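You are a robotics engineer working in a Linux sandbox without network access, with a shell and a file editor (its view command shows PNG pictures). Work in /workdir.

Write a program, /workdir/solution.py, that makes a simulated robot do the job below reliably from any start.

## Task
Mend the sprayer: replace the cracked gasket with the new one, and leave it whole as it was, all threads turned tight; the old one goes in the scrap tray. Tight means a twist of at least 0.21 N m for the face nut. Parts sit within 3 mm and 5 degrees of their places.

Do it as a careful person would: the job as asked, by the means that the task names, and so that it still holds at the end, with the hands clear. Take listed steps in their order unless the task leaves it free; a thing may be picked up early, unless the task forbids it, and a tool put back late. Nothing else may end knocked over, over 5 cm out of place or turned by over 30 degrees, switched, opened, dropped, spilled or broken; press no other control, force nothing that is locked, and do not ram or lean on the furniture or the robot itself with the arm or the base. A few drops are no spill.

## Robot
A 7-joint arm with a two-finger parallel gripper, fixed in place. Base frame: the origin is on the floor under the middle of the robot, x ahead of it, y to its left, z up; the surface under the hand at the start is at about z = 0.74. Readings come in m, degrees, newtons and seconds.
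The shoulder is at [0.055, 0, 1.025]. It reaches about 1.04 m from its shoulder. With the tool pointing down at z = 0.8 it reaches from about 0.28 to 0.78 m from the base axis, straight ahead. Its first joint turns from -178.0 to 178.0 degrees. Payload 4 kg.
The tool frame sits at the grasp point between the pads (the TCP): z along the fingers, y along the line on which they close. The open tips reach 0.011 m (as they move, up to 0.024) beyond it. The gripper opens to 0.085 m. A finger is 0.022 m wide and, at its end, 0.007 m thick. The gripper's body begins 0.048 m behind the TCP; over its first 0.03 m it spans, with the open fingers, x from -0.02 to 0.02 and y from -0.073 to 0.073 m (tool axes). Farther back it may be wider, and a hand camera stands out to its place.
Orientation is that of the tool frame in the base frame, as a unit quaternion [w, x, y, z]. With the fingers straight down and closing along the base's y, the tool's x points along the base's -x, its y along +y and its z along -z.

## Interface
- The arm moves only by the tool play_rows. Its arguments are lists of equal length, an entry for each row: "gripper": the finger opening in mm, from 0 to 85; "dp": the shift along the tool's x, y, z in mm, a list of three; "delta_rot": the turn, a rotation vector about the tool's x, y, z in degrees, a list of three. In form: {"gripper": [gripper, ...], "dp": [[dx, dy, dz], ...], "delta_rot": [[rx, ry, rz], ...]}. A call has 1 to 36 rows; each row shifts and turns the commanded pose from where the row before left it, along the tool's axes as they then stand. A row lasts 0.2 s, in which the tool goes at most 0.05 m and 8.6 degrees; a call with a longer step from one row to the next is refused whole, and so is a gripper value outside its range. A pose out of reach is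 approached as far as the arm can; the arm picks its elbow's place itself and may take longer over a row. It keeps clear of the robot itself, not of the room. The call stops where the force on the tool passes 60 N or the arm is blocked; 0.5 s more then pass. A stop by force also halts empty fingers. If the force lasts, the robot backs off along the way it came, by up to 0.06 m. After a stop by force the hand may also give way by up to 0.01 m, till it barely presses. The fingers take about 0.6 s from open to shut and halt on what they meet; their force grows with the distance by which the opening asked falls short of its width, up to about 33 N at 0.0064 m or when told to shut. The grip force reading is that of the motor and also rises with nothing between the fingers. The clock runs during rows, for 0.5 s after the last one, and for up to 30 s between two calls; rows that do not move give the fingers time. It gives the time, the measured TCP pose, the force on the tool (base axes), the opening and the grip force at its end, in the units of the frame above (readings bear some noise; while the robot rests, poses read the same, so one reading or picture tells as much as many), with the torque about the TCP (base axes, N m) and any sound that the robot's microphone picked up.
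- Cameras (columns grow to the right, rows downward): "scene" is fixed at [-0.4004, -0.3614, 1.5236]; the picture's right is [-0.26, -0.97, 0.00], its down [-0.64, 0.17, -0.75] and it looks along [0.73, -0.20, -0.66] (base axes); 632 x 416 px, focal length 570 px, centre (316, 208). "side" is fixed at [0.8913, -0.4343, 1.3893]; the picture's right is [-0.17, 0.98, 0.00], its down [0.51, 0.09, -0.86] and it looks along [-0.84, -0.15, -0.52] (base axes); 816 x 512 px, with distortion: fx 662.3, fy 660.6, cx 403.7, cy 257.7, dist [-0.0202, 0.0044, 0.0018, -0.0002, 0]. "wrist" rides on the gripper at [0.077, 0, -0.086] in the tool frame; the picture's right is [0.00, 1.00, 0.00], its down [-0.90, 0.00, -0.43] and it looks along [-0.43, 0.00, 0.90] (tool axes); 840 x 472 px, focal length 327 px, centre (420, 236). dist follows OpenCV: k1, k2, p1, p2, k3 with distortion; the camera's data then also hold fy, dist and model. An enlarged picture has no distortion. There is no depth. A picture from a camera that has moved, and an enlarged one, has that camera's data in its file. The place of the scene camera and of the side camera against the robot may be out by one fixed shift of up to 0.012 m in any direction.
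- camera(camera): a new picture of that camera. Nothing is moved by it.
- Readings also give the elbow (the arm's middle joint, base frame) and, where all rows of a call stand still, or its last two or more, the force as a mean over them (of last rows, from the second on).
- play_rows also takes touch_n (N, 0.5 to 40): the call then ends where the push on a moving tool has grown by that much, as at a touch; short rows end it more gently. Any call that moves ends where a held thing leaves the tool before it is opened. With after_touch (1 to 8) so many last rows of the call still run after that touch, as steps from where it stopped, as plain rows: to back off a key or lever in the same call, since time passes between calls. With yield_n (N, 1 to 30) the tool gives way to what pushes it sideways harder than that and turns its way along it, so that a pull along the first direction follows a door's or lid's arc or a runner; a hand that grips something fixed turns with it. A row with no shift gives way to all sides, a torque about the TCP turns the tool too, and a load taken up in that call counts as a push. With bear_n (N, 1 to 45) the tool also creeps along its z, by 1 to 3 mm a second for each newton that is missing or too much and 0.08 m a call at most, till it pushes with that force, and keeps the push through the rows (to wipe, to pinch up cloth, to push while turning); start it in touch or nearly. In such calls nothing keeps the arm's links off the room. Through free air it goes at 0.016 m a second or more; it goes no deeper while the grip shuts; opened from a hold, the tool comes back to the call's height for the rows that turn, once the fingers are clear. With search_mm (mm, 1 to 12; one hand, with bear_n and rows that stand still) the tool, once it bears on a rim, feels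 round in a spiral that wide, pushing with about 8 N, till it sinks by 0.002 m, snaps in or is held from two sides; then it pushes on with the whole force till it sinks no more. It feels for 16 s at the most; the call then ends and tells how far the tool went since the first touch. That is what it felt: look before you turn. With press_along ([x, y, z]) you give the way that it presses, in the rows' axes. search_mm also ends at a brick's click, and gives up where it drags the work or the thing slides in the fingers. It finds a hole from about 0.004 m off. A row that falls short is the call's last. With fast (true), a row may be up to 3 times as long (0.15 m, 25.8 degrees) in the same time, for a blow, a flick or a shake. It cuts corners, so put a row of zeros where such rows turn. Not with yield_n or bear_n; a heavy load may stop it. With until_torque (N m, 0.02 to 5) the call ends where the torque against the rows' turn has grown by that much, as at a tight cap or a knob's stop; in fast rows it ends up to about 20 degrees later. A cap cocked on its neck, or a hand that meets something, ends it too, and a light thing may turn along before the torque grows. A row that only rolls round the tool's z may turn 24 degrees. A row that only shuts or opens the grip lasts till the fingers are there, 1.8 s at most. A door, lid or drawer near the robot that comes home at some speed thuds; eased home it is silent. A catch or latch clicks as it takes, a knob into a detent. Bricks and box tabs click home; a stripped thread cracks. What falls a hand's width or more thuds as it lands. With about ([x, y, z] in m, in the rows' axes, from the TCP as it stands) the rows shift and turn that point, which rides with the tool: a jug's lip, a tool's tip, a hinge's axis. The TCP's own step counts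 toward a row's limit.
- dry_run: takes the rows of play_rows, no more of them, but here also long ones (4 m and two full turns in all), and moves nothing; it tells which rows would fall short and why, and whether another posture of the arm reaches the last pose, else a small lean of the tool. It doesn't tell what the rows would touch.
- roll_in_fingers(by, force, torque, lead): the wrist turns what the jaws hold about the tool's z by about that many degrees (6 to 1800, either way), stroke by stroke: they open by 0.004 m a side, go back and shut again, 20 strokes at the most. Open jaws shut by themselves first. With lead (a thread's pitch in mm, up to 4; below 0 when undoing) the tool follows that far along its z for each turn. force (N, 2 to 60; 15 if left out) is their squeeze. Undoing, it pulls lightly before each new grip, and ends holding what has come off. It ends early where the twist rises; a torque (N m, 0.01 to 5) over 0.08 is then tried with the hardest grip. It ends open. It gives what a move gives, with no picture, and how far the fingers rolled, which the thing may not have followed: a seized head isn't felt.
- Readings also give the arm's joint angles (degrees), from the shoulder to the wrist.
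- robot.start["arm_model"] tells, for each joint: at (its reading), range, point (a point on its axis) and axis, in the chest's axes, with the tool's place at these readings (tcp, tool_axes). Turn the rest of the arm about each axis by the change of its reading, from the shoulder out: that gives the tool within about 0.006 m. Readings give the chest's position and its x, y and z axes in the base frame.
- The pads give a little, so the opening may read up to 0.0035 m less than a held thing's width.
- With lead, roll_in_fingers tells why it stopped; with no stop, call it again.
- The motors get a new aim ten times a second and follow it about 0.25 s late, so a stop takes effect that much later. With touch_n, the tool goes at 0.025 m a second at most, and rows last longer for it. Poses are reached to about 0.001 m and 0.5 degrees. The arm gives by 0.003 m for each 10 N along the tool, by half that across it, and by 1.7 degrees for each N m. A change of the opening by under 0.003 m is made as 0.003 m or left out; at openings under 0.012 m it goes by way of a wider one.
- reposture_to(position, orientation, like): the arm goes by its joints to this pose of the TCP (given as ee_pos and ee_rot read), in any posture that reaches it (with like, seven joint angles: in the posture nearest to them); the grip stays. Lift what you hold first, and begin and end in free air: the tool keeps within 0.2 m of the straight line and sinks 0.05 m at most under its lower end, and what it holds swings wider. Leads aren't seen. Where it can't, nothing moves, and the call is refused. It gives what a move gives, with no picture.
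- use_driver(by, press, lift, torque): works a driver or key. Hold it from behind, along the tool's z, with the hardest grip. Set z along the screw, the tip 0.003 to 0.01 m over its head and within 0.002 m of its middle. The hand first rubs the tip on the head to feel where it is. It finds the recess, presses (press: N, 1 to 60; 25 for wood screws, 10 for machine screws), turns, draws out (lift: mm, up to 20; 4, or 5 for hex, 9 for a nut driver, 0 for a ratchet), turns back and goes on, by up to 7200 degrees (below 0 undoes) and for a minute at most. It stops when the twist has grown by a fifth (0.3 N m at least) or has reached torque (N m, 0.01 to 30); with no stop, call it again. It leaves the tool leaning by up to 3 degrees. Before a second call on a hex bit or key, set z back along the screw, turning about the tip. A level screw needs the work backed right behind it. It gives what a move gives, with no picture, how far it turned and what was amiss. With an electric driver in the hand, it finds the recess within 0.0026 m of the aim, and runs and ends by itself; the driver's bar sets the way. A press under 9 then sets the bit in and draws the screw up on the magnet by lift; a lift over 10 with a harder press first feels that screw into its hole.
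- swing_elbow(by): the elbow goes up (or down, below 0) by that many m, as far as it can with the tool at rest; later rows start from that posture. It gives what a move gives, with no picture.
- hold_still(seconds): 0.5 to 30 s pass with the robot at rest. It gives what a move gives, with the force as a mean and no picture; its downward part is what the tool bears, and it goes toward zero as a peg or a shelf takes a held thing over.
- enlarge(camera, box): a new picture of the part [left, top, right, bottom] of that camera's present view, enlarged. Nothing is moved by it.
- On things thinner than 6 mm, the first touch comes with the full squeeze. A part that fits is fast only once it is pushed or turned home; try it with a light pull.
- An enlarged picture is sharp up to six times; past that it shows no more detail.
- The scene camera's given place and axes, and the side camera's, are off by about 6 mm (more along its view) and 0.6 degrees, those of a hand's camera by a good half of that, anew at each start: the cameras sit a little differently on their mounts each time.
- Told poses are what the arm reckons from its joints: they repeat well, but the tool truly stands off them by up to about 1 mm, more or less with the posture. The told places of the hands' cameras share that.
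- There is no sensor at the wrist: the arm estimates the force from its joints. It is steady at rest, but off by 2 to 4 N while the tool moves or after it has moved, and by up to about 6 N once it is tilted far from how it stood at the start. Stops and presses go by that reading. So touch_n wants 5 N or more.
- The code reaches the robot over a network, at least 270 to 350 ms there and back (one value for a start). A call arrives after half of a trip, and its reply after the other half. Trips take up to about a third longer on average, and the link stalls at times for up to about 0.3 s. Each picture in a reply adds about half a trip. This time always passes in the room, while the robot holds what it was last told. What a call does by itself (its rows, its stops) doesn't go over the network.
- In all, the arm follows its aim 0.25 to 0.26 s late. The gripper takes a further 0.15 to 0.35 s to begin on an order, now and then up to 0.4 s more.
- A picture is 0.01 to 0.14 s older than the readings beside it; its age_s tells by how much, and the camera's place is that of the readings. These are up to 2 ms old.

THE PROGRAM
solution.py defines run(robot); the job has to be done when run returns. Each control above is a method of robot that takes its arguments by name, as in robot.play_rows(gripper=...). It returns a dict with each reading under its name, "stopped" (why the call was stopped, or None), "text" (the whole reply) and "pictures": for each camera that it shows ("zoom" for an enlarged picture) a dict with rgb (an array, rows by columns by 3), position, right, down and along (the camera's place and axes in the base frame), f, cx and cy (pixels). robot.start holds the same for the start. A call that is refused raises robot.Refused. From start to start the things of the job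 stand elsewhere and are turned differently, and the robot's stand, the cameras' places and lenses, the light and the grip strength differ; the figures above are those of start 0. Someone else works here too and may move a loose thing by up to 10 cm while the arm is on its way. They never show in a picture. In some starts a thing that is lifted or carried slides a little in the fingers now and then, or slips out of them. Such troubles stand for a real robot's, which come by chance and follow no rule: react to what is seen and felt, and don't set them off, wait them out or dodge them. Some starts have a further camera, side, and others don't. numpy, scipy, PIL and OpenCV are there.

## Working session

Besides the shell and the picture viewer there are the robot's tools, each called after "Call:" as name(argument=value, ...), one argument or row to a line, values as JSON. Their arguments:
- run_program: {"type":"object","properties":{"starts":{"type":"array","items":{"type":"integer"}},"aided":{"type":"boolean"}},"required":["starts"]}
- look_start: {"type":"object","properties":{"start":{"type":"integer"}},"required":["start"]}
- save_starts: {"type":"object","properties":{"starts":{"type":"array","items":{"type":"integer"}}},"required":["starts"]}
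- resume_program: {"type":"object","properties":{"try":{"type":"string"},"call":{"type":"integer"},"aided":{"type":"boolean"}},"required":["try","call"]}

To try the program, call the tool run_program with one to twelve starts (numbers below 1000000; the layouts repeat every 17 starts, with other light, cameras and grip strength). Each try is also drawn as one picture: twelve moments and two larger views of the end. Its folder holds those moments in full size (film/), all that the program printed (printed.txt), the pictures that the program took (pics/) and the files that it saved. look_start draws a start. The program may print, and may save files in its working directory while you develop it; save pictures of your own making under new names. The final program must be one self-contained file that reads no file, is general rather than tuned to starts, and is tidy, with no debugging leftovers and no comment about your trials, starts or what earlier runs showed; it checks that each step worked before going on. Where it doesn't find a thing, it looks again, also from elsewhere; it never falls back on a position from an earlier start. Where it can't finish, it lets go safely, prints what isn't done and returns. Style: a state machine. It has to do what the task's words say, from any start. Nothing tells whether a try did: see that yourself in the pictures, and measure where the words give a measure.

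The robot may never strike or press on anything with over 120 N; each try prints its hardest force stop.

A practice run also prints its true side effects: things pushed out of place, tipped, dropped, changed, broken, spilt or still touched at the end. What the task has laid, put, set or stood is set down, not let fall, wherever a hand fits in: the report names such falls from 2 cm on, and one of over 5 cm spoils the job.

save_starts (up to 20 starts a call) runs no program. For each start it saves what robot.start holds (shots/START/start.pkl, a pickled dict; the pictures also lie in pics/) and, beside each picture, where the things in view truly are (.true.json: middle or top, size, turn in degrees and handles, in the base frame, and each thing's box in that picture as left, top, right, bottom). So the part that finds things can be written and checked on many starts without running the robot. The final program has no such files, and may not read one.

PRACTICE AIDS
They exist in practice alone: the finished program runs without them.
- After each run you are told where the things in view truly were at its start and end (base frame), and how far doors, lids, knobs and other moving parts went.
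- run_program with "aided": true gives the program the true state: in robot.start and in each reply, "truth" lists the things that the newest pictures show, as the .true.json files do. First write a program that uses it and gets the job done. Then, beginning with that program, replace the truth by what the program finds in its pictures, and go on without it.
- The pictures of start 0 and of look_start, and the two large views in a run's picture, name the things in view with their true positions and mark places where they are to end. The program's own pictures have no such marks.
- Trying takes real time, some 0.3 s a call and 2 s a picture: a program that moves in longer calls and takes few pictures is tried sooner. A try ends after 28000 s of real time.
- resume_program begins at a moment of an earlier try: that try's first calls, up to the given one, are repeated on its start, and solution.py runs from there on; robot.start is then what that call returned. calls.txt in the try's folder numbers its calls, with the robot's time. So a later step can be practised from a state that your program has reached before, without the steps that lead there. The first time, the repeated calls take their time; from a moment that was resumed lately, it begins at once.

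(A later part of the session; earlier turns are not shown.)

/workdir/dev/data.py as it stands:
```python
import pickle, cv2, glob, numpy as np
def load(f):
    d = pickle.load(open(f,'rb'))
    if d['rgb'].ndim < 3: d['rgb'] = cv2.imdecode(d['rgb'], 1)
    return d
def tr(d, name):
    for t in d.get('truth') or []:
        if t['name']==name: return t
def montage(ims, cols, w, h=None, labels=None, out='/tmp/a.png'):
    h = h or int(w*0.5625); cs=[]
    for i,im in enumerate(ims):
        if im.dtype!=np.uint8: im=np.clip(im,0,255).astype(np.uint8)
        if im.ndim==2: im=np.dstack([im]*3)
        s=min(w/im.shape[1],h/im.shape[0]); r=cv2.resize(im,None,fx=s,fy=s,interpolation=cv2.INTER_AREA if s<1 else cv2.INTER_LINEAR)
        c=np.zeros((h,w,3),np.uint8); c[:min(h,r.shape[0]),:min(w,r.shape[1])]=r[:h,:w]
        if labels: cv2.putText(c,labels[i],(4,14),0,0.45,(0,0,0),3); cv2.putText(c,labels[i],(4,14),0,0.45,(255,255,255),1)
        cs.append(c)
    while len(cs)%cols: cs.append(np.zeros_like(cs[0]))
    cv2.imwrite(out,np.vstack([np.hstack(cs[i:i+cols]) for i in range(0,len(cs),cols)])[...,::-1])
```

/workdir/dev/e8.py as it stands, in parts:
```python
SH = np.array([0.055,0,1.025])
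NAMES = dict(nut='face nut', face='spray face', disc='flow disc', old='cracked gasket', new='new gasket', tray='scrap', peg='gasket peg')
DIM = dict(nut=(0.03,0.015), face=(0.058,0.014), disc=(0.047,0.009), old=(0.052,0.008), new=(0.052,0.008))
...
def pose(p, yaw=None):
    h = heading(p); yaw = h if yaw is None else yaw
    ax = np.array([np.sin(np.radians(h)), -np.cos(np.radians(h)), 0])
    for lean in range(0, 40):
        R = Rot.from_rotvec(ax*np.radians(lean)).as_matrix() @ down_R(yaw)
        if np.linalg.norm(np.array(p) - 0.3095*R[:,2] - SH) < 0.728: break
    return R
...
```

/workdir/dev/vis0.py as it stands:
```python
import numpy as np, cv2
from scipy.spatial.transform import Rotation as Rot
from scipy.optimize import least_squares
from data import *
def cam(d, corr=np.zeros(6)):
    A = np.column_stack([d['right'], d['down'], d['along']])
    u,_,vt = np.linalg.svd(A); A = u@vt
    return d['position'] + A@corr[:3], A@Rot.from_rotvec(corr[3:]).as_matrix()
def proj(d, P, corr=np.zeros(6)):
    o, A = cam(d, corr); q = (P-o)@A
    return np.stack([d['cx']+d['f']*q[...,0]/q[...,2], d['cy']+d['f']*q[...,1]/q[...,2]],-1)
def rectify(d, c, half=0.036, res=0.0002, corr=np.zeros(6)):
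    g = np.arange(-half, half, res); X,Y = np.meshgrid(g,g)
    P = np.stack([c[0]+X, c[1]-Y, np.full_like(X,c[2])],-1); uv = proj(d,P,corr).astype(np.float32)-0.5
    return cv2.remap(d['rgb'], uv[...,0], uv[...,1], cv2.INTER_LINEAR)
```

View /tmp/a.png

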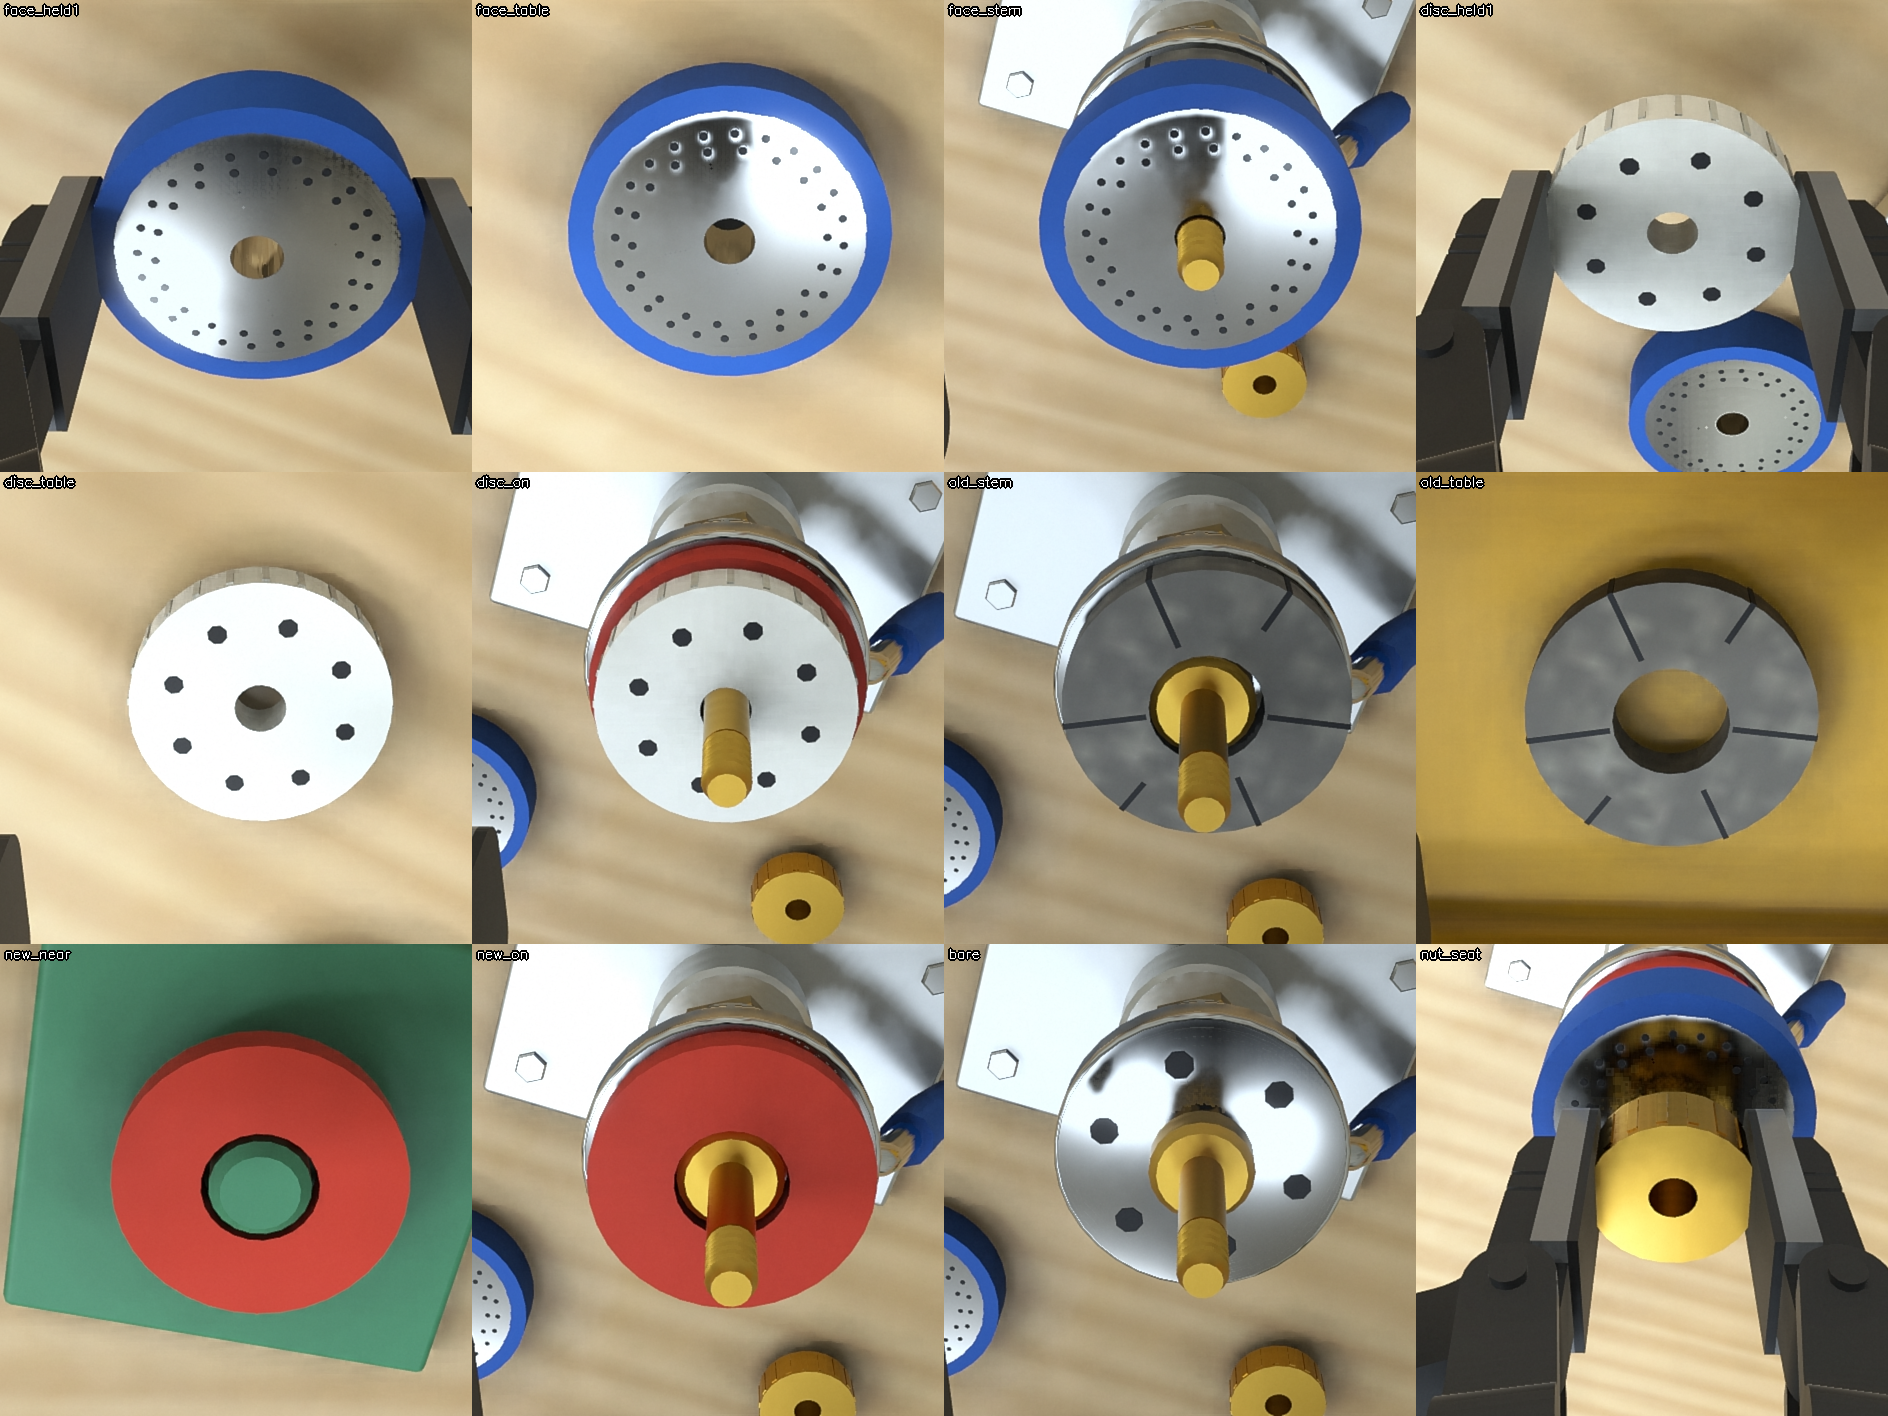

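```bash
cd /workdir/dev && cat > cal_test.py <<'EOF'
from vis0 import *
from scipy.ndimage import map_coordinates, gaussian_filter1d
def feat(d):
    if 'F' not in d: d['F']=cv2.GaussianBlur(np.log(d['rgb'].astype(np.float32)+40),(0,0),0.8)
    return d['F']
def circle(c, r, h, n=96):
    a=np.linspace(0,2*np.pi,n,endpoint=False); rad=np.stack([np.cos(a),np.sin(a),0*a],1)
    return c+r*rad+[0,0,h], rad
def edges(d, P, rad, corr, reach):
    uv=proj(d,P,corr); t=proj(d,P+np.cross([0,0,1],rad)*1e-4,corr)-uv; t/=np.linalg.norm(t,axis=1,keepdims=True); n=np.stack([t[:,1],-t[:,0]],1)
    s=np.arange(-reach-1,reach+1.01,0.5); Q=(uv[:,None]+n[:,None]*s[None,:,None]-0.5).astype(np.float32)
    pr=cv2.remap(feat(d),Q[...,0],Q[...,1],cv2.INTER_LINEAR); g=np.linalg.norm(pr[:,2:]-pr[:,:-2],axis=2); s=s[1:-1]
    k=np.argmax((g*np.exp(-0.5*(s/reach)**2))[:,1:-1],1)+1; i=np.arange(len(k)); a,b,c=g[i,k-1],g[i,k],g[i,k+1]
    ok=(b>=a)&(b>=c)&(b>0.03); off=s[k]+0.5*np.clip(0.5*(a-c)/np.minimum(a-2*b+c,-1e-6),-1,1)
    return uv+n*off[:,None], n, ok
for s in [1,2,3,5,11,13]:
    D=[load(f) for f in sorted(glob.glob(f'../runs/009_start{s}/*_cal*.pkl'))]
    S=np.array(tr(D[0],'spray face')['centre']); S[2]=0.871
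    # init from blue silhouette far edge by grid search per picture
    obs=[]
    for d in D:
        best=None; F=feat(d); G=cv2.GaussianBlur(np.linalg.norm(np.gradient(F,axis=0),axis=2)+np.linalg.norm(np.gradient(F,axis=1),axis=2),(0,0),2); G=np.minimum(G,0.06)
        P0=np.vstack([circle(S,0.029,0,32)[0],circle(S,0.015,0.015,32)[0],circle(S,0.0042,0.015,16)[0],circle(S,0.024,0,32)[0]])
        g=np.arange(-0.008,0.0081,0.0005); off=np.array([[x,y,z] for x in g for y in g for z in np.arange(-0.006,0.0061,0.002)])
        uv=proj(d,P0[None]+off[:,None]).astype(np.float32); sc=cv2.remap(G,uv[...,0],uv[...,1],cv2.INTER_LINEAR).mean(1); d['c']=S+off[sc.argmax()]
    x=np.r_[np.zeros(6),S[:2],0.029,0.024,0.0,0.015,0.015,0.0042,0.029]
    def rings(x): return [(x[8],0),(x[9],x[10]),(x[11],x[12]),(x[13],x[12]),(x[14],-0.014)]
    for it,reach in enumerate([6,4,3,2,2]):
        obs=[]
        for d in D:
            for j,(r,h) in enumerate(rings(x)):
                c=d['c'] if it==0 else np.r_[x[6:8],0.871]; corr=np.zeros(6) if it==0 else x[:6]
                P,rad=circle(c,r,h); e,n,ok=edges(d,P,rad,corr,reach)
                if j==4: ok&=((d['position']-P)*rad).sum(1)>0.005
                obs.append((d,j,rad[ok],e[ok],n[ok]))
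        def res(x):
            R=rings(x); out=[((proj(d,np.r_[x[6:8],0.871+R[j][1]]+R[j][0]*rad,x[:6])-e)*n).sum(1) for d,j,rad,e,n in obs]
            return np.concatenate(out)
        r=least_squares(res,x,loss='cauchy',f_scale=1.0,x_scale=1e-3); x=r.x
    print(s,'corr mm',np.round(x[:3]*1e3,2),'deg',np.round(np.degrees(x[3:6]),2),'S err',np.round((x[6:8]-S[:2])*1e3,2),'geo',np.round(x[8:]*1e3,2),'med',np.median(np.abs(r.fun)).round(2))
    pickle.dump(x[:6],open(f'../runs/009_start{s}/corr.pk','wb'))
EOF
python3 cal_test.py
```

```text
1 corr mm [-7.99  1.27 -0.31] deg [-0.23  1.83 -4.23] S err [0.68 1.11] geo [28.99 24.52  0.26 15.01 15.1   4.25 28.97] med 0.36
2 corr mm [-4.02 -0.02 -0.94] deg [-0.05 -0.01 -1.35] S err [1.04 0.75] geo [28.83 24.39  0.2  14.92 15.07  4.23 28.79] med 0.33
3 corr mm [19.04  4.34  1.35] deg [ 0.35 -6.45 13.24] S err [-1.5  -0.21] geo [28.75 24.33  0.15 14.87 14.96  4.22 29.7 ] med 0.39
5 corr mm [14.84  2.08 -2.4 ] deg [ 0.23 -5.16 10.75] S err [1.32 0.7 ] geo [29.02 24.52  0.14 15.03 15.19  4.28 29.03] med 0.39
11 corr mm [-1.21 -1.06 -1.35] deg [0.46 0.09 0.81] S err [ 0.85 -0.5 ] geo [29.23 24.75  0.14 15.16 15.38  4.27 29.25] med 0.42
13 corr mm [ 5.33 -1.98 -0.08] deg [ 0.15 -1.52  3.25] S err [0.08 0.79] geo [28.96 24.51  0.12 15.   15.04  4.24 28.94] med 0.35
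```

```bash
cd /workdir/dev && cat > colstat.py <<'EOF'
from vis0 import *
import json
def ab(rgb):
    l=np.log(rgb.astype(np.float32)+8); return np.stack([l[...,0]-l[...,1], l[...,2]-l[...,1], l.mean(-1)],-1)
# wood in start pictures
W={}
for cam_ in ['wrist','scene','side']:
    out=[]
    for s in range(17):
        d=pickle.load(open(f'../shots/{s}/start.pkl','rb'))['pictures'][cam_]; c=ab(d['rgb']).reshape(-1,3)
        m=(c[:,0]>0.02)&(c[:,0]<0.38)&(c[:,1]<-0.2)&(c[:,1]>-0.75)&(c[:,2]>4.3); out.append(np.median(c[m],0))
    out=np.array(out); print(cam_,'wood min',out.min(0).round(2),'max',out.max(0).round(2))
band=dict(nut=(7,12),face=(25.5,28),disc=(7,13),old=(13,23),new=(13,23)); T=dict(nut=15,face=14,disc=9,old=8,new=8)
N=dict(nut='face nut', face='spray face', disc='flow disc', old='cracked gasket', new='new gasket')
for s in [1,2,3,5,11,13]:
    corr=pickle.load(open(f'../runs/009_start{s}/corr.pk','rb'))
    d=load(glob.glob(f'../runs/009_start{s}/*survey.pkl')[0]); c=ab(cv2.blur(d['rgb'],(3,3)))[:280,200:640].reshape(-1,3)
    m=(c[:,0]>0.02)&(c[:,0]<0.38)&(c[:,1]<-0.15)&(c[:,1]>-0.75)&(c[:,2]>4.3); w=np.median(c[m],0); print(s,'wood',w.round(2),np.percentile(c[m]-w,[1,99],axis=0).round(2).tolist())
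    for k in N:
        acc=[]
        for f in glob.glob(f'../runs/009_start{s}/*_{k}_*.pkl'):
            d=load(f); t=tr(d,N[k])
            if t is None or 'far' in f: continue
            a=np.linspace(0,6.28,40); P=np.array([[np.cos(x)*r/1e3,np.sin(x)*r/1e3,T[k]/2e3] for x in a for r in np.linspace(*band[k],4)])+t['centre']
            uv=proj(d,P,corr if 'held' in f else np.zeros(6)).astype(int); ok=(uv[:,1]<472)&(uv[:,1]>=0); acc.append(np.median(ab(d['rgb'][uv[ok,1],uv[ok,0]])-w,0))
        if acc: acc=np.array(acc); print('    ',k,acc.min(0).round(2),acc.max(0).round(2))
    d=load(glob.glob(f'../runs/009_start{s}/*survey.pkl')[0])
    for k,off in [('scrap',0.03),('gasket peg',0.038)]:
        t=tr(d,k)
        if t:
            P=np.array(t.get('centre',t.get('top')))+[[off*np.cos(x),off*np.sin(x),0] for x in np.linspace(0,6.28,30)]; uv=proj(d,P).astype(int); ok=uv[:,1]>=0
            if ok.any(): print('    ',k,np.median(ab(d['rgb'][uv[ok,1],uv[ok,0]])-w,0).round(2))
EOF
python3 colstat.py
```

```text
wrist wood min [ 0.11 -0.42  4.85] max [ 0.33 -0.25  5.3 ]
scene wood min [ 0.09 -0.45  4.88] max [ 0.24 -0.29  5.26]
side wood min [ 0.16 -0.45  4.92] max [ 0.28 -0.32  5.23]
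1 wood [ 0.2  -0.36  5.05] [[-0.08, -0.09, -0.48], [0.05, 0.1, 0.15]]
     nut [ 0.06 -0.6  -0.58] [ 0.09 -0.58 -0.17]
     face [-0.62  0.82 -0.89] [-0.53  0.86 -0.54]
     disc [-0.14  0.21 -0.19] [-0.13  0.24  0.21]
     old [-0.12  0.21 -0.91] [-0.12  0.22 -0.43]
     new [ 0.81  0.05 -1.11] [ 0.86  0.07 -0.66]
     scrap [ 0.1  -0.88 -0.36]
     gasket peg [-0.61  0.01 -0.55]
2 wood [ 0.09 -0.22  5.31] [[-0.06, -0.1, -0.52], [0.05, 0.06, 0.16]]
     nut [ 0.05 -0.57 -0.48] [ 0.07 -0.54 -0.21]
     face [-0.6   0.68 -0.85] [-0.39  0.83 -0.36]
     disc [-0.14  0.2  -0.27] [-0.09  0.22  0.26]
     old [-0.12  0.2  -0.8 ] [-0.12  0.21 -0.49]
     new [ 0.79  0.06 -1.15] [ 0.84  0.1  -0.66]
     scrap [ 0.1  -0.86 -0.36]
     gasket peg [-0.64 -0.02 -0.55]
3 wood [ 0.25 -0.38  5.07] [[-0.09, -0.1, -0.57], [0.06, 0.12, 0.16]]
     nut [ 0.05 -0.65 -0.64] [ 0.11 -0.58 -0.04]
     face [-0.61  0.8  -0.82] [-0.53  0.85 -0.5 ]
     disc [-0.15  0.19 -0.12] [-0.12  0.23  0.36]
     old [-0.11  0.21 -0.69] [-0.11  0.21 -0.36]
     new [ 0.82  0.05 -0.9 ] [ 0.86  0.07 -0.59]
     scrap [ 0.1  -0.81 -0.38]
     gasket peg [-0.56  0.02 -0.45]
5 wood [ 0.23 -0.36  5.16] [[-0.08, -0.07, -0.48], [0.04, 0.1, 0.17]]
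     nut [ 0.05 -0.57 -0.47] [ 0.08 -0.56 -0.11]
     face [-0.57  0.85 -0.66] [-0.57  0.85 -0.66]
     scrap [ 0.11 -0.87 -0.34]
     gasket peg [-0.57  0.04 -0.48]
11 wood [ 0.17 -0.34  5.17] [[-0.06, -0.07, -0.51], [0.04, 0.07, 0.15]]
     nut [-0.   -0.56 -0.51] [ 0.08 -0.56 -0.01]
     face [-0.62  0.74 -1.12] [-0.45  0.84 -0.54]
     disc [-0.14  0.21 -0.21] [-0.13  0.23  0.28]
     old [-0.13  0.21 -0.93] [-0.12  0.22 -0.58]
     new [ 0.79  0.08 -1.09] [ 0.83  0.09 -0.65]
     scrap [ 0.1  -0.88 -0.33]
     gasket peg [-0.63 -0.01 -0.56]
13 wood [ 0.22 -0.38  5.12] [[-0.08, -0.08, -0.57], [0.05, 0.13, 0.16]]
     nut [ 0.06 -0.61 -0.73] [ 0.1  -0.59 -0.27]
     face [-0.63  0.82 -1.01] [-0.55  0.86 -0.65]
     disc [-0.14  0.21 -0.15] [-0.13  0.23  0.09]
     scrap [ 0.1  -0.8  -0.37]
```

```bash
cd /workdir/dev && python3 -c "
from data import *
d=load(glob.glob('../runs/009_start2/*_old_table.pkl')[0]); print([(t['name'],t['size'],t.get('foot_top_z')) for t in d['truth']])
d=load(glob.glob('../runs/009_start2/*_new_far.pkl')[0]); print([(t['name'],t['size'],t.get('foot_top_z')) for t in d['truth']])"
cat > p1_model.py <<'EOF'
"""Mend the sprayer: replace its cracked gasket and screw it together again.

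The sprayer is a head with an upright stem that carries, from below, a gasket, a flow disc, a spray
face and a nut. A state machine takes the stack off, puts the cracked gasket into the scrap tray,
builds the stack again on the new gasket and tightens the nut. Everything is located with the wrist
camera, which is calibrated on the sprayer first. Lengths are in metres, angles in degrees.
"""
from collections import Counter
from enum import Enum, auto
from itertools import product
from typing import NamedTuple

import cv2
import numpy as np
from scipy.optimize import least_squares
from scipy.spatial.transform import Rotation

# ---------------------------------------------------------------------------------------------
# The things of the job
# ---------------------------------------------------------------------------------------------


class Colour(NamedTuple):
    """Logarithms of red/green, blue/green and brightness, all relative to the bench's wood."""
    tint: tuple
    spread: tuple
    light: tuple = (-9.0, 9.0)


WOOD = Colour((0.0, 0.0), (0.12, 0.16), (-1.2, 0.6))
BRASS = Colour((0.04, -0.52), (0.22, 0.28))
BLUE = Colour((-0.55, 0.82), (0.32, 0.38))
RED = Colour((0.83, 0.07), (0.32, 0.32))
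GREEN = Colour((-0.60, 0.0), (0.27, 0.24))
YELLOW = Colour((0.12, -1.08), (0.25, 0.48))
STEEL = Colour((-0.15, 0.26), (0.19, 0.17), (-0.65, 9.0))
GREY = Colour((-0.13, 0.22), (0.15, 0.15), (-1.6, -0.15))


class Part(NamedTuple):
    """A flat ring that goes on the stem."""
    name: str
    radius: float
    thick: float
    seat: float      # height of its underside above the head
    circles: tuple   # radii of the further edges on its top, the hole first
    band: tuple      # radii between which the top has the part's colour
    colour: Colour


OLD = Part("cracked gasket", 0.026, 0.008, 0.0, (0.0105,), (0.013, 0.024), GREY)
NEW = Part("new gasket", 0.026, 0.008, 0.0, (0.0105,), (0.013, 0.024), RED)
DISC = Part("flow disc", 0.0235, 0.009, 0.008, (0.0046,), (0.007, 0.0215), STEEL)
FACE = Part("spray face", 0.029, 0.014, 0.017, (0.0046, 0.0245), (0.0257, 0.028), BLUE)
NUT = Part("face nut", 0.015, 0.015, 0.031, (0.00425,), (0.006, 0.0135), BRASS)
WORN = (OLD, DISC, FACE, NUT)
MENDED = (NEW, DISC, FACE, NUT)

BENCH_ABOUT = 0.74          # the bench's height until it has been felt
HEAD_HEIGHT = 0.100         # head above the bench
HEAD_RADIUS = 0.029
STEM_HEIGHT = 0.043         # stem's tip above the head
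THREAD_LENGTH = 0.0075      # how far the nut travels on its thread
PITCH = 0.00125
TIGHT = 0.21                # N m
TRAY_SIZE = np.array([0.140, 0.110])
TRAY_FLOOR, TRAY_RIM = 0.004, 0.024
PEG_PLATE, PEG_SEAT, PEG_HEIGHT = 0.090, 0.016, 0.026

# ---------------------------------------------------------------------------------------------
# Geometry
# ---------------------------------------------------------------------------------------------

UP = np.array([0.0, 0.0, 1.0])
SHOULDER = np.array([0.055, 0.0, 1.025])
WRIST_BEHIND = 0.3095       # from the TCP back to the wrist joint
WRIST_REACH = 0.727         # from the shoulder to the wrist joint, the elbow still bent
CAMERA_AT = np.array([0.077, 0.0, -0.086])
CAMERA_AXES = np.array([[0.0, -0.9022, -0.4314], [1.0, 0.0, 0.0], [0.0, -0.4314, 0.9022]])


class Pose(NamedTuple):
    """A part's middle and the axis out of its upper side."""
    centre: np.ndarray
    axis: np.ndarray

    @property
    def tilt(self):
        return angle_between(self.axis, UP)


def unit(vector):
    return vector / np.maximum(np.linalg.norm(vector, axis=-1, keepdims=True), 1e-12)


def wrap(angle):
    return (angle + 180.0) % 360.0 - 180.0


def angle_between(a, b):
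    return np.degrees(np.arccos(np.clip(a @ b, -1.0, 1.0)))


def apart(a, b):
    """Distance on the ground plan."""
    return np.linalg.norm(np.asarray(a)[..., :2] - np.asarray(b)[..., :2], axis=-1)


def at_height(point, z):
    return np.array([point[0], point[1], z])


def level(angle):
    """The level unit vector of this heading."""
    return np.array([np.cos(np.radians(angle)), np.sin(np.radians(angle)), 0.0])


def heading(point):
    return np.degrees(np.arctan2(point[1] - SHOULDER[1], point[0] - SHOULDER[0]))


def turned(axis, angle):
    return Rotation.from_rotvec(np.asarray(axis) * np.radians(angle)).as_matrix()


def swung(a, b):
    """The shortest rotation from direction a to direction b."""
    return turned(unit(np.cross(a, b)), angle_between(a, b))


def rotation_vector(matrix):
    return Rotation.from_matrix(matrix).as_rotvec(degrees=True)


def pointing_down(yaw):
    """Tool axes with the fingers straight down and the camera towards this heading."""
    return np.column_stack([level(yaw), np.cross(-UP, level(yaw)), -UP])


def reachable(position, axes):
    return np.linalg.norm(position - WRIST_BEHIND * axes[:, 2] - SHOULDER) <= WRIST_REACH


def leaning_out(position, axes, angle):
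    """The axes with the fingers swung away from the robot."""
    return turned(level(heading(position) - 90.0), angle) @ axes


def within_reach(position, axes):
    """The axes, leaning out no more than it takes to reach this position."""
    leans = (leaning_out(position, axes, angle) for angle in range(60))
    return next((lean for lean in leans if reachable(position, lean)), axes)


def finger_reach(gap):
    """How far the tips stand beyond the TCP: the fingers swing on parallel links."""
    return np.sqrt(0.0575 ** 2 - (gap / 2 - 0.0055) ** 2) - 0.0333


def lattice(xs, ys, zs):
    return np.array(list(product(xs, ys, zs)), float)


def steps(half, step):
    """Values from -half to half, with zero among them."""
    count = int(round(half / step))
    return np.arange(-count, count + 1) * step


def finger_points(gap, tip):
    """Outline of the finger on the tool's +y side, with its links."""
    return np.vstack([
        lattice((-0.011, 0.0, 0.011), (gap / 2, gap / 2 + 0.008), (tip,)),
        lattice((-0.012, 0.012), (gap / 2, gap / 2 + 0.014), (tip - 0.014,)),
        lattice((-0.017, 0.017), (gap / 2, gap / 2 + 0.026), (tip - 0.04,)),
        lattice((-0.02, 0.02), (0.0, 0.035, 0.073), (-0.048,))])


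def hand_points(gap, tip):
    """Outline of the whole hand in the tool frame."""
    finger = finger_points(gap, tip)
    ring = np.array([level(angle) for angle in range(0, 360, 30)])
    return np.vstack([
        finger, finger * [1, -1, 1], 0.043 * ring - 0.08 * UP, 0.052 * ring - 0.15 * UP,
        0.055 * ring - 0.25 * UP, CAMERA_AT + lattice((-0.016, 0.016), (-0.02, 0.02), (0.012, -0.015)),
        lattice((0.085,), (-0.045, 0.0, 0.045), (-0.15,))])


def rim(centre, axis, radius, count):
    """Points round a circle and their outward directions; centre and axis may be arrays of many."""
    axis = np.asarray(axis)
    first = unit(np.cross(axis, [0.6, 0.8, 0.001]))[..., None, :]
    second = np.cross(axis[..., None, :], first)
    angle = np.linspace(0, 2 * np.pi, count, endpoint=False)[:, None]
    outward = np.cos(angle) * first + np.sin(angle) * second
    return np.asarray(centre)[..., None, :] + radius * outward, outward


EOF
cat > p2_vision.py <<'EOF'
# ---------------------------------------------------------------------------------------------
# Seeing
# ---------------------------------------------------------------------------------------------


def tints(rgb):
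    red, green, blue = np.moveaxis(np.log(cv2.blur(rgb.astype(np.float32), (3, 3)) + 8), -1, 0)
    return np.dstack([red - green, blue - green, (red + green + blue) / 3])


def wood_tint(rgb):
    """The colour of the bench in this picture; it stands for the light and the camera's cast."""
    tint = tints(rgb).reshape(-1, 3)
    woody = np.all((tint > [0.02, -0.75, 4.4]) & (tint < [0.42, -0.15, 9.0]), axis=1)
    return np.median(tint[woody], axis=0) if woody.any() else np.array([0.2, -0.35, 5.1])


class Camera:
    """A pinhole camera; mount is its error (shift, rotation vector) in its own axes."""

    def __init__(self, origin, axes, focal, middle, mount=np.zeros(6)):
        axes = Rotation.from_matrix(axes).as_matrix()
        self.origin = origin + axes @ mount[:3]
        self.axes = axes @ Rotation.from_rotvec(mount[3:]).as_matrix()
        self.focal, self.middle = focal, np.asarray(middle, float)

    def local(self, points):
        return (points - self.origin) @ self.axes

    def project(self, points):
        """Column and row as array indices; points behind the camera land far outside."""
        local = self.local(points)
        return self.middle - 0.5 + self.focal * local[..., :2] / np.maximum(local[..., 2:], 1e-4)

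    def on_plane(self, pixel, z):
        ray = self.axes @ np.append((np.asarray(pixel) + 0.5 - self.middle) / self.focal, 1.0)
        return self.origin + ray * (z - self.origin[2]) / min(ray[2], -1e-6)

    def scale(self, point):
        """Pixels per metre at this point."""
        return self.focal / max(self.local(point)[2], 0.02)


class View(Camera):
    """A picture with its camera."""

    def __init__(self, picture, wood, mount=np.zeros(6)):
        axes = np.column_stack([picture["right"], picture["down"], picture["along"]])
        super().__init__(np.array(picture["position"]), axes, picture["f"],
                         (picture["cx"], picture["cy"]), mount)
        self.tint = tints(picture["rgb"]) - wood
        self.tone = np.log(picture["rgb"].astype(np.float32) + 40)
        self.open = np.ones(self.tint.shape[:2], np.uint8)

    def hide(self, points, margin):
        """Leave out what lies behind the hull of these points."""
        hull = cv2.convexHull(np.clip(self.project(points), -2e4, 2e4).astype(np.int32))
        cv2.fillConvexPoly(self.open, hull, 0)
        cv2.polylines(self.open, [hull], True, 0, max(1, int(2 * margin * self.scale(points[0]))))

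    def pick(self, image, pixels):
        """The image's values at these pixels, zero outside."""
        column, row = np.moveaxis(np.rint(np.clip(pixels, -9, 9999)).astype(np.int32), -1, 0)
        height, width = image.shape[:2]
        values = image[np.clip(row, 0, height - 1), np.clip(column, 0, width - 1)]
        values[(column < 0) | (column >= width) | (row < 0) | (row >= height)] = 0
        return values

    def shows(self, points):
        return self.pick(self.open, self.project(points)) > 0

    def likeness(self, colour):
        """From 0 to 1 for each pixel: how much it has this colour."""
        off = (((self.tint[..., :2] - colour.tint) / colour.spread) ** 2).sum(-1)
        lit = (self.tint[..., 2] > colour.light[0]) & (self.tint[..., 2] < colour.light[1])
        return (np.exp(-0.5 * off ** 2) * lit * self.open).astype(np.float32)


class Fit(NamedTuple):
    pose: Pose
    edges: float    # share of the part's visible edges that the picture has
    colour: float   # share of its top that has its colour

    @property
    def good(self):
        return self.edges > 0.62 and self.colour > 0.35


def part_edges(view, part, centre, axis, density):
    """Where a part's circular edges fall in the picture: pixels, normals, and which can be seen."""
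    half = axis * part.thick / 2
    circles = [(half, part.radius, 4), (-half, part.radius, 4), (half, part.circles[0], 2)]
    circles += [(half, radius, 3) for radius in part.circles[1:]]
    pixels, normals, seen = [], [], []
    for index, (shift, radius, weight) in enumerate(circles):
        points, outward = rim(centre + shift, axis, radius, weight * density)
        pixel = view.project(points)
        along = unit(np.roll(pixel, -1, -2) - np.roll(pixel, 1, -2))
        facing = (unit(view.origin - points) * outward).sum(-1) > 0.1
        pixels.append(pixel)
        normals.append(along[..., ::-1] * [1, -1])
        seen.append((view.pick(view.open, pixel) > 0) & (facing | (index != 1)))
    return np.concatenate(pixels, -2), np.concatenate(normals, -2), np.concatenate(seen, -1)


def colour_share(view, likeness, part, centre, axis, count):
    top = centre + axis * part.thick / 2
    pixels = view.project(np.concatenate([rim(top, axis, r, count)[0] for r in part.band], -2))
    return view.pick(likeness, pixels).sum(-1) / np.maximum(view.pick(view.open, pixels).sum(-1), count)


def rate_poses(view, likeness, part, centres, axes):
    """For many poses at once: how well edges and colour agree with the picture, to a millimetre."""
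    blur = max(0.7, 0.0006 * view.scale(centres.mean(0)))
    down, across = np.gradient(cv2.GaussianBlur(view.tone, (0, 0), blur) * blur, axis=(0, 1))
    tensor = np.dstack([(across * across).sum(-1), (across * down).sum(-1), (down * down).sum(-1)])
    ratings = []
    for first in range(0, len(centres), 2000):
        centre, axis = centres[first:first + 2000], axes[first:first + 2000]
        pixels, normals, seen = part_edges(view, part, centre, axis, 7)
        x, y = np.moveaxis(normals, -1, 0)
        power = (view.pick(tensor, pixels) * np.stack([x * x, 2 * x * y, y * y], -1)).sum(-1)
        strength = np.sqrt(np.maximum(power, 0))
        edges = (seen * strength / (strength + 0.06)).sum(-1) / np.maximum(seen.sum(-1), 30)
        ratings.append(edges + 0.4 * colour_share(view, likeness, part, centre, axis, 10))
    return np.concatenate(ratings)


def nearest_edges(tone, pixels, normals, reach):
    """Along each normal, how far off the strongest nearby edge lies, and whether there is one."""
    along = steps(reach + 1.5, 0.5)
    line = (pixels[:, None] + normals[:, None] * along[:, None]).astype(np.float32)
    profile = cv2.remap(tone, line[..., 0], line[..., 1], cv2.INTER_LINEAR, None, cv2.BORDER_REPLICATE)
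    slope = np.linalg.norm(profile[:, 2:] - profile[:, :-2], axis=2)
    before, here, after, along = slope[:, :-2], slope[:, 1:-1], slope[:, 2:], along[2:-2]
    peaks = here * ((here >= before) & (here >= after))
    best = np.argmax(np.sqrt(peaks) * np.exp(-0.5 * (along / reach) ** 2), axis=1)
    index = np.arange(len(best)), best
    bend = np.minimum(before[index] - 2 * here[index] + after[index], -1e-6)
    return along[best] + np.clip(0.25 * (before[index] - after[index]) / bend, -0.5, 0.5), peaks[index] > 0.03


def refine_pose(view, likeness, part, pose, tilt_play):
    """Pull a pose onto the picture's edges; tilt_play is how far its axis is expected to be out."""
    tone = cv2.GaussianBlur(view.tone, (0, 0), 0.8)
    scale = view.scale(pose.centre)
    sideways = rim(np.zeros(3), pose.axis, 1.0, 4)[1][:2]

    def posed(x):
        return Pose(pose.centre + x[:3] / 1000, unit(pose.axis + np.radians(x[3:]) @ sideways))

    def misfit(x, found, normals, used):
        off = ((part_edges(view, part, *posed(x), 20)[0] - found) * normals).sum(-1)[used]
        return np.concatenate([off / max(0.7, 0.00015 * scale), np.repeat(x[3:], 9) / tilt_play / 3])

    x = np.zeros(5)
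    for reach in (0.0012, 0.0007, 0.0004):
        pixels, normals, seen = part_edges(view, part, *posed(x), 20)
        off, there = nearest_edges(tone, pixels, normals, max(1.5, reach * scale))
        x = least_squares(misfit, x, loss="cauchy", max_nfev=12,
                          args=(pixels + normals * off[:, None], normals, seen & there)).x
    pixels, normals, seen = part_edges(view, part, *posed(x), 20)
    near = max(1.0, 0.0003 * scale)
    off, there = nearest_edges(tone, pixels, normals, 1.5 * near)
    edges = (seen & there & (np.abs(off) < near)).sum() / max(seen.sum(), 100)
    return Fit(posed(x), edges, colour_share(view, likeness, part, *posed(x), 24))


def fit_part(view, part, centres, axes=(UP,), tilt_play=3.0):
    """The part's pose, starting from the best of these centres and axes; None if it is not there."""
    centres, axes = np.repeat(centres, len(axes), axis=0), np.tile(axes, (len(centres), 1))
    likeness = view.likeness(part.colour)
    ratings = rate_poses(view, likeness, part, centres, axes)
    fits = []
    for _ in range(3):
        best = np.argmax(ratings)
        fits.append(refine_pose(view, likeness, part, Pose(centres[best], axes[best]), tilt_play))
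        if fits[-1].good and fits[-1].edges > 0.85:
            break
        ratings[(np.linalg.norm(centres - centres[best], axis=1) < 0.003) & (axes @ axes[best] > 0.99)] = -1
    good = [fit for fit in fits if fit.good]
    return max(good, key=lambda fit: fit.edges).pose if good else None


def around(view, point, sideways, depth, depth_step=0.004):
    """Centres near a point: a level grid, repeated along the line of sight."""
    sight = (view.origin - point) / (view.origin - point)[2]
    grid = lattice(steps(sideways, 0.001), steps(sideways, 0.001), steps(depth, depth_step))
    return point + grid * [1, 1, 0] + grid[:, 2:] * sight


def solve_mount(pictures, sightings, height):
    """The wrist camera's mounting error, and the true place of a point seen from several sides.

    sightings holds the point in the camera's frame for each picture; its height was felt.
    """
    def misfit(x):
        mount, point = x[:6], np.append(x[6:], height)
        rows = [mount[:3] / 0.004, mount[3:] / np.radians(0.4)]
        for (origin, axes), seen in zip(pictures, sightings):
            off = Camera(origin, axes, 1.0, (0, 0), mount).local(point) - seen
            deep = off @ unit(seen)
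            rows += [(off - deep * unit(seen)) / 0.00015, [deep / 0.0006]]
        return np.concatenate(rows)

    start = np.mean([origin + axes @ seen for (origin, axes), seen in zip(pictures, sightings)], axis=0)
    solved = least_squares(misfit, np.r_[np.zeros(6), start[:2]], x_scale=1e-3, loss="soft_l1")
    return solved.x[:6], np.append(solved.x[6:], height), np.sqrt(np.mean(solved.fun[6:] ** 2))


EOF
cat > vt.py <<'EOF'
exec(open('p1_model.py').read()); exec(open('p2_vision.py').read())
from data import *
import time, sys
PARTS=dict(nut=NUT,face=FACE,disc=DISC,old=OLD,new=NEW)
def mkview(d, wood, mount):
    v=View(d,wood,mount); f=finger_points(d['gap'],finger_reach(d['gap']))
    for s in (1,-1): v.hide(d['p']+(f*[1,s,1])@d['R'].T,0.001)
    return v
if __name__=='__main__':
  for s in [1,2,3,5,11,13]:
    R=f'../runs/009_start{s}/'; wood=wood_tint(load(glob.glob(R+'*survey.pkl')[0])['rgb'])
    pics=[];seen=[]
    for f in sorted(glob.glob(R+'*_cal*.pkl')):
        d=load(f); v=View(d,wood); c=np.array(tr(d,'face nut')['centre'])
        p=fit_part(v,NUT,around(v,c,0.009,0.008),tilt_play=0.2)
        if p is None: print('nofit',f); continue
        pics.append((v.origin,v.axes)); seen.append(v.local(p.centre))
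    mount,pt,rms=solve_mount(pics,seen,0.8785)
    print(s,'mount',(mount[:3]*1e3).round(1),np.degrees(mount[3:]).round(2),'err',((pt-c)*1e3).round(2),'rms',rms.round(2))
    out=[]
    for f in sorted(glob.glob(R+'*.pkl')):
        n=f.split('/')[-1][3:-4]; k=n.split('_')[0]
        if k not in PARTS or 'far' in n: continue
        d=load(f); v=mkview(d,wood,mount); part=PARTS[k]; t=tr(d,part.name); c=np.array(t['centre']); t0=time.time()
        fits=[]; orig=refine_pose
        def refine_pose(*a,_o=orig): r=_o(*a); fits.append(r); return r
        if 'held' in n or 'seat' in n:
            cs=d['p']+lattice(steps(0.008,0.001),(0,),0.017+steps(0.009,0.0015))@d['R'].T
            p=fit_part(v,part,cs,[turned(d['R'][:,1],a)@-d['R'][:,2] for a in steps(25,5)],tilt_play=5)
        else: p=fit_part(v,part,around(v,c+[0.004,-0.003,0.001],0.01,0.004))
        refine_pose=orig; b=max(fits,key=lambda f:f.edges)
        e=((b.pose.centre-c)*1e3).round(1); loc=((b.pose.centre-d['p'])@d['R']*1e3).round(1)
        out.append(f"{n}{'' if p else ' FAIL'} e{b.edges:.2f} c{b.colour:.2f} t{b.pose.tilt:.1f} {e.tolist()}"+(f" y{loc[1]}" if 'held' in n else ''))
    if s in (2,13) or len(sys.argv)>1: print('; '.join(out))
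    else: print([o for o in out if 'FAIL' in o], min(o.split(' e')[1][:4] for o in out))
  print(time.time()-t0)
EOF
python3 vt.py
```

```text
[('new gasket', [0.052, 0.052, 0.008], [0.756, 0.764]), ('flow disc', [0.047, 0.047, 0.009], [0.74, 0.749]), ('spray face', [0.058, 0.058, 0.014], [0.74, 0.754]), ('face nut', [0.03, 0.03, 0.015], [0.74, 0.755]), ('cracked gasket', [0.052, 0.052, 0.008], [0.744, 0.752]), ('scrap', [0.134, 0.104], None), ('scrap tray', [0.14, 0.11, 0.025], [0.74, 0.765]), ('gasket peg', [0.09, 0.09, 0.026], [0.74, 0.766]), ('leaflet', [0.42, 0.193, 0.265], [0.74, 1.005])]
[('new gasket', [0.052, 0.052, 0.008], [0.756, 0.764]), ('flow disc', [0.047, 0.047, 0.009], [0.74, 0.749]), ('spray face', [0.058, 0.058, 0.014], [0.74, 0.754]), ('face nut', [0.03, 0.03, 0.015], [0.74, 0.755]), ('cracked gasket', [0.052, 0.052, 0.008], [0.744, 0.752]), ('scrap', [0.134, 0.104], None), ('gasket peg', [0.09, 0.09, 0.026], [0.74, 0.766]), ('scrap tray', [0.14, 0.11, 0.025], [0.74, 0.765]), ('leaflet', [0.42, 0.193, 0.265], [0.74, 1.005])]
1 mount [-2.1  1.  -0.3] [-0.16 -0.06 -0.02] err [0.63 1.03 0.5 ] rms 0.59
['new_seat FAIL e0.62 c0.89 t3.9 [2.2, -2.4, 5.1]'] 0.62
nofit ../runs/009_start2/03_cal1.pkl
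nofit ../runs/009_start2/04_cal2.pkl
2 mount [-2.6 -0.6 -1.6] [-0.19 -0.41 -0.1 ] err [1.01 0.68 0.5 ] rms 0.36
nut_held0 e0.85 c1.00 t6.1 [-0.4, 6.2, -6.6] y-0.2; nut_held1 e0.81 c1.00 t5.9 [-1.4, 6.7, -6.6] y-0.2; nut_table e0.86 c1.00 t0.8 [0.7, 1.1, 0.4]; face_stem e0.95 c1.00 t0.3 [0.8, 0.7, -0.3]; face_held0 e0.93 c0.91 t0.4 [1.4, 0.2, 0.4] y-0.5; face_held1 e0.96 c0.87 t0.7 [1.1, 1.0, -0.3] y-0.8; face_table e1.00 c1.00 t0.4 [0.4, 0.4, 0.1]; disc_stem e0.92 c0.89 t0.3 [1.2, 0.1, 0.9]; disc_held0 e0.85 c0.99 t0.4 [0.8, 0.2, 0.6] y-0.5; disc_held1 e0.98 c1.00 t0.5 [0.8, 1.1, -0.0] y-0.3; disc_table e0.99 c0.99 t0.3 [1.2, 0.9, 1.0]; old_stem e0.91 c0.92 t0.2 [1.3, 0.3, -0.0]; old_held0 e0.90 c1.00 t0.4 [1.0, 0.3, 0.5] y-0.6; old_held1 e1.00 c1.00 t0.8 [1.0, 0.4, -0.3] y-0.4; old_table e1.00 c1.00 t0.4 [0.8, 1.0, -0.0]; new_near e0.99 c1.00 t0.3 [0.5, -0.2, 0.5]; new_held2 e0.95 c1.00 t1.6 [1.4, -0.1, 0.8] y-0.3; new_held3 e0.91 c1.00 t1.6 [0.6, 0.7, -0.3] y-0.8; new_seat FAIL e0.59 c0.89 t9.1 [1.0, -1.0, -1.6]; new_on e0.93 c0.92 t0.2 [0.8, 0.9, -0.1]; disc_near e0.99 c0.99 t0.2 [1.3, 0.8, 1.2]; disc_held2 e1.00 c0.99 t0.1 [0.6, 0.3, 0.0] y-0.5; disc_held3 e0.89 c0.99 t0.5 [0.9, 0.1, 0.1] y-0.2; disc_seat e0.72 c0.80 t0.4 [1.6, 0.1, -0.0]; disc_on e0.92 c0.89 t0.1 [1.2, 0.1, 1.1]; face_near e1.00 c1.00 t0.4 [0.6, 0.6, 0.1]; face_held2 e1.00 c0.87 t0.4 [0.5, 0.3, 0.6] y-0.2; face_held3 e0.94 c0.91 t0.3 [0.7, 0.4, -0.3] y-0.4; face_seat e0.97 c0.91 t0.9 [1.4, 0.7, 0.3]; face_on e0.94 c1.00 t0.5 [0.6, 0.9, -0.4]; nut_near e0.87 c1.00 t0.9 [0.9, 1.2, 0.0]; nut_held2 e0.80 c1.00 t6.2 [-0.8, 6.1, -7.0] y0.1; nut_held3 e0.82 c1.00 t5.9 [-1.0, 6.0, -6.6] y-0.7; nut_seat e0.86 c1.00 t5.5 [-0.7, 5.7, -5.8]
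3 mount [-0.1  1.3 -0.5] [ 0.03 -0.12 -0.05] err [-1.51 -0.4   0.5 ] rms 0.47
['new_seat FAIL e0.54 c0.86 t11.3 [-0.7, -0.3, -1.6]'] 0.54
5 mount [-1.   0.6 -2.2] [ 0.13 -0.13 -0.03] err [1.07 0.79 0.5 ] rms 0.55
[] 0.81
11 mount [-2.1 -0.5  0.6] [0.66 0.38 0.17] err [ 0.8  -0.52  0.5 ] rms 0.65
[] 0.80
nofit ../runs/009_start13/04_cal2.pkl
13 mount [ 0.4 -2.  -0.1] [0.18 0.02 0.04] err [0.07 0.7  0.5 ] rms 0.49
nut_held0 e0.83 c0.93 t6.6 [-6.0, -1.8, -6.4] y-0.2; nut_held1 e0.77 c0.99 t6.6 [-5.9, -1.4, -6.3] y-0.4; nut_table e0.88 c1.00 t0.4 [-0.6, 0.4, 0.0]; face_stem e0.93 c0.99 t0.1 [-0.2, 0.7, -0.3]; face_held0 e0.92 c0.95 t0.3 [-0.1, 0.6, 0.5] y-0.5; face_held1 e0.96 c0.83 t0.2 [0.1, 0.5, -0.1] y-0.4; face_table e1.00 c0.99 t0.2 [-0.1, 0.3, -0.0]; disc_stem e0.95 c0.89 t0.1 [0.1, 0.9, 0.9]; disc_held0 e0.85 c0.99 t0.6 [-0.2, 0.1, 0.7] y-0.3
0.23582029342651367
```

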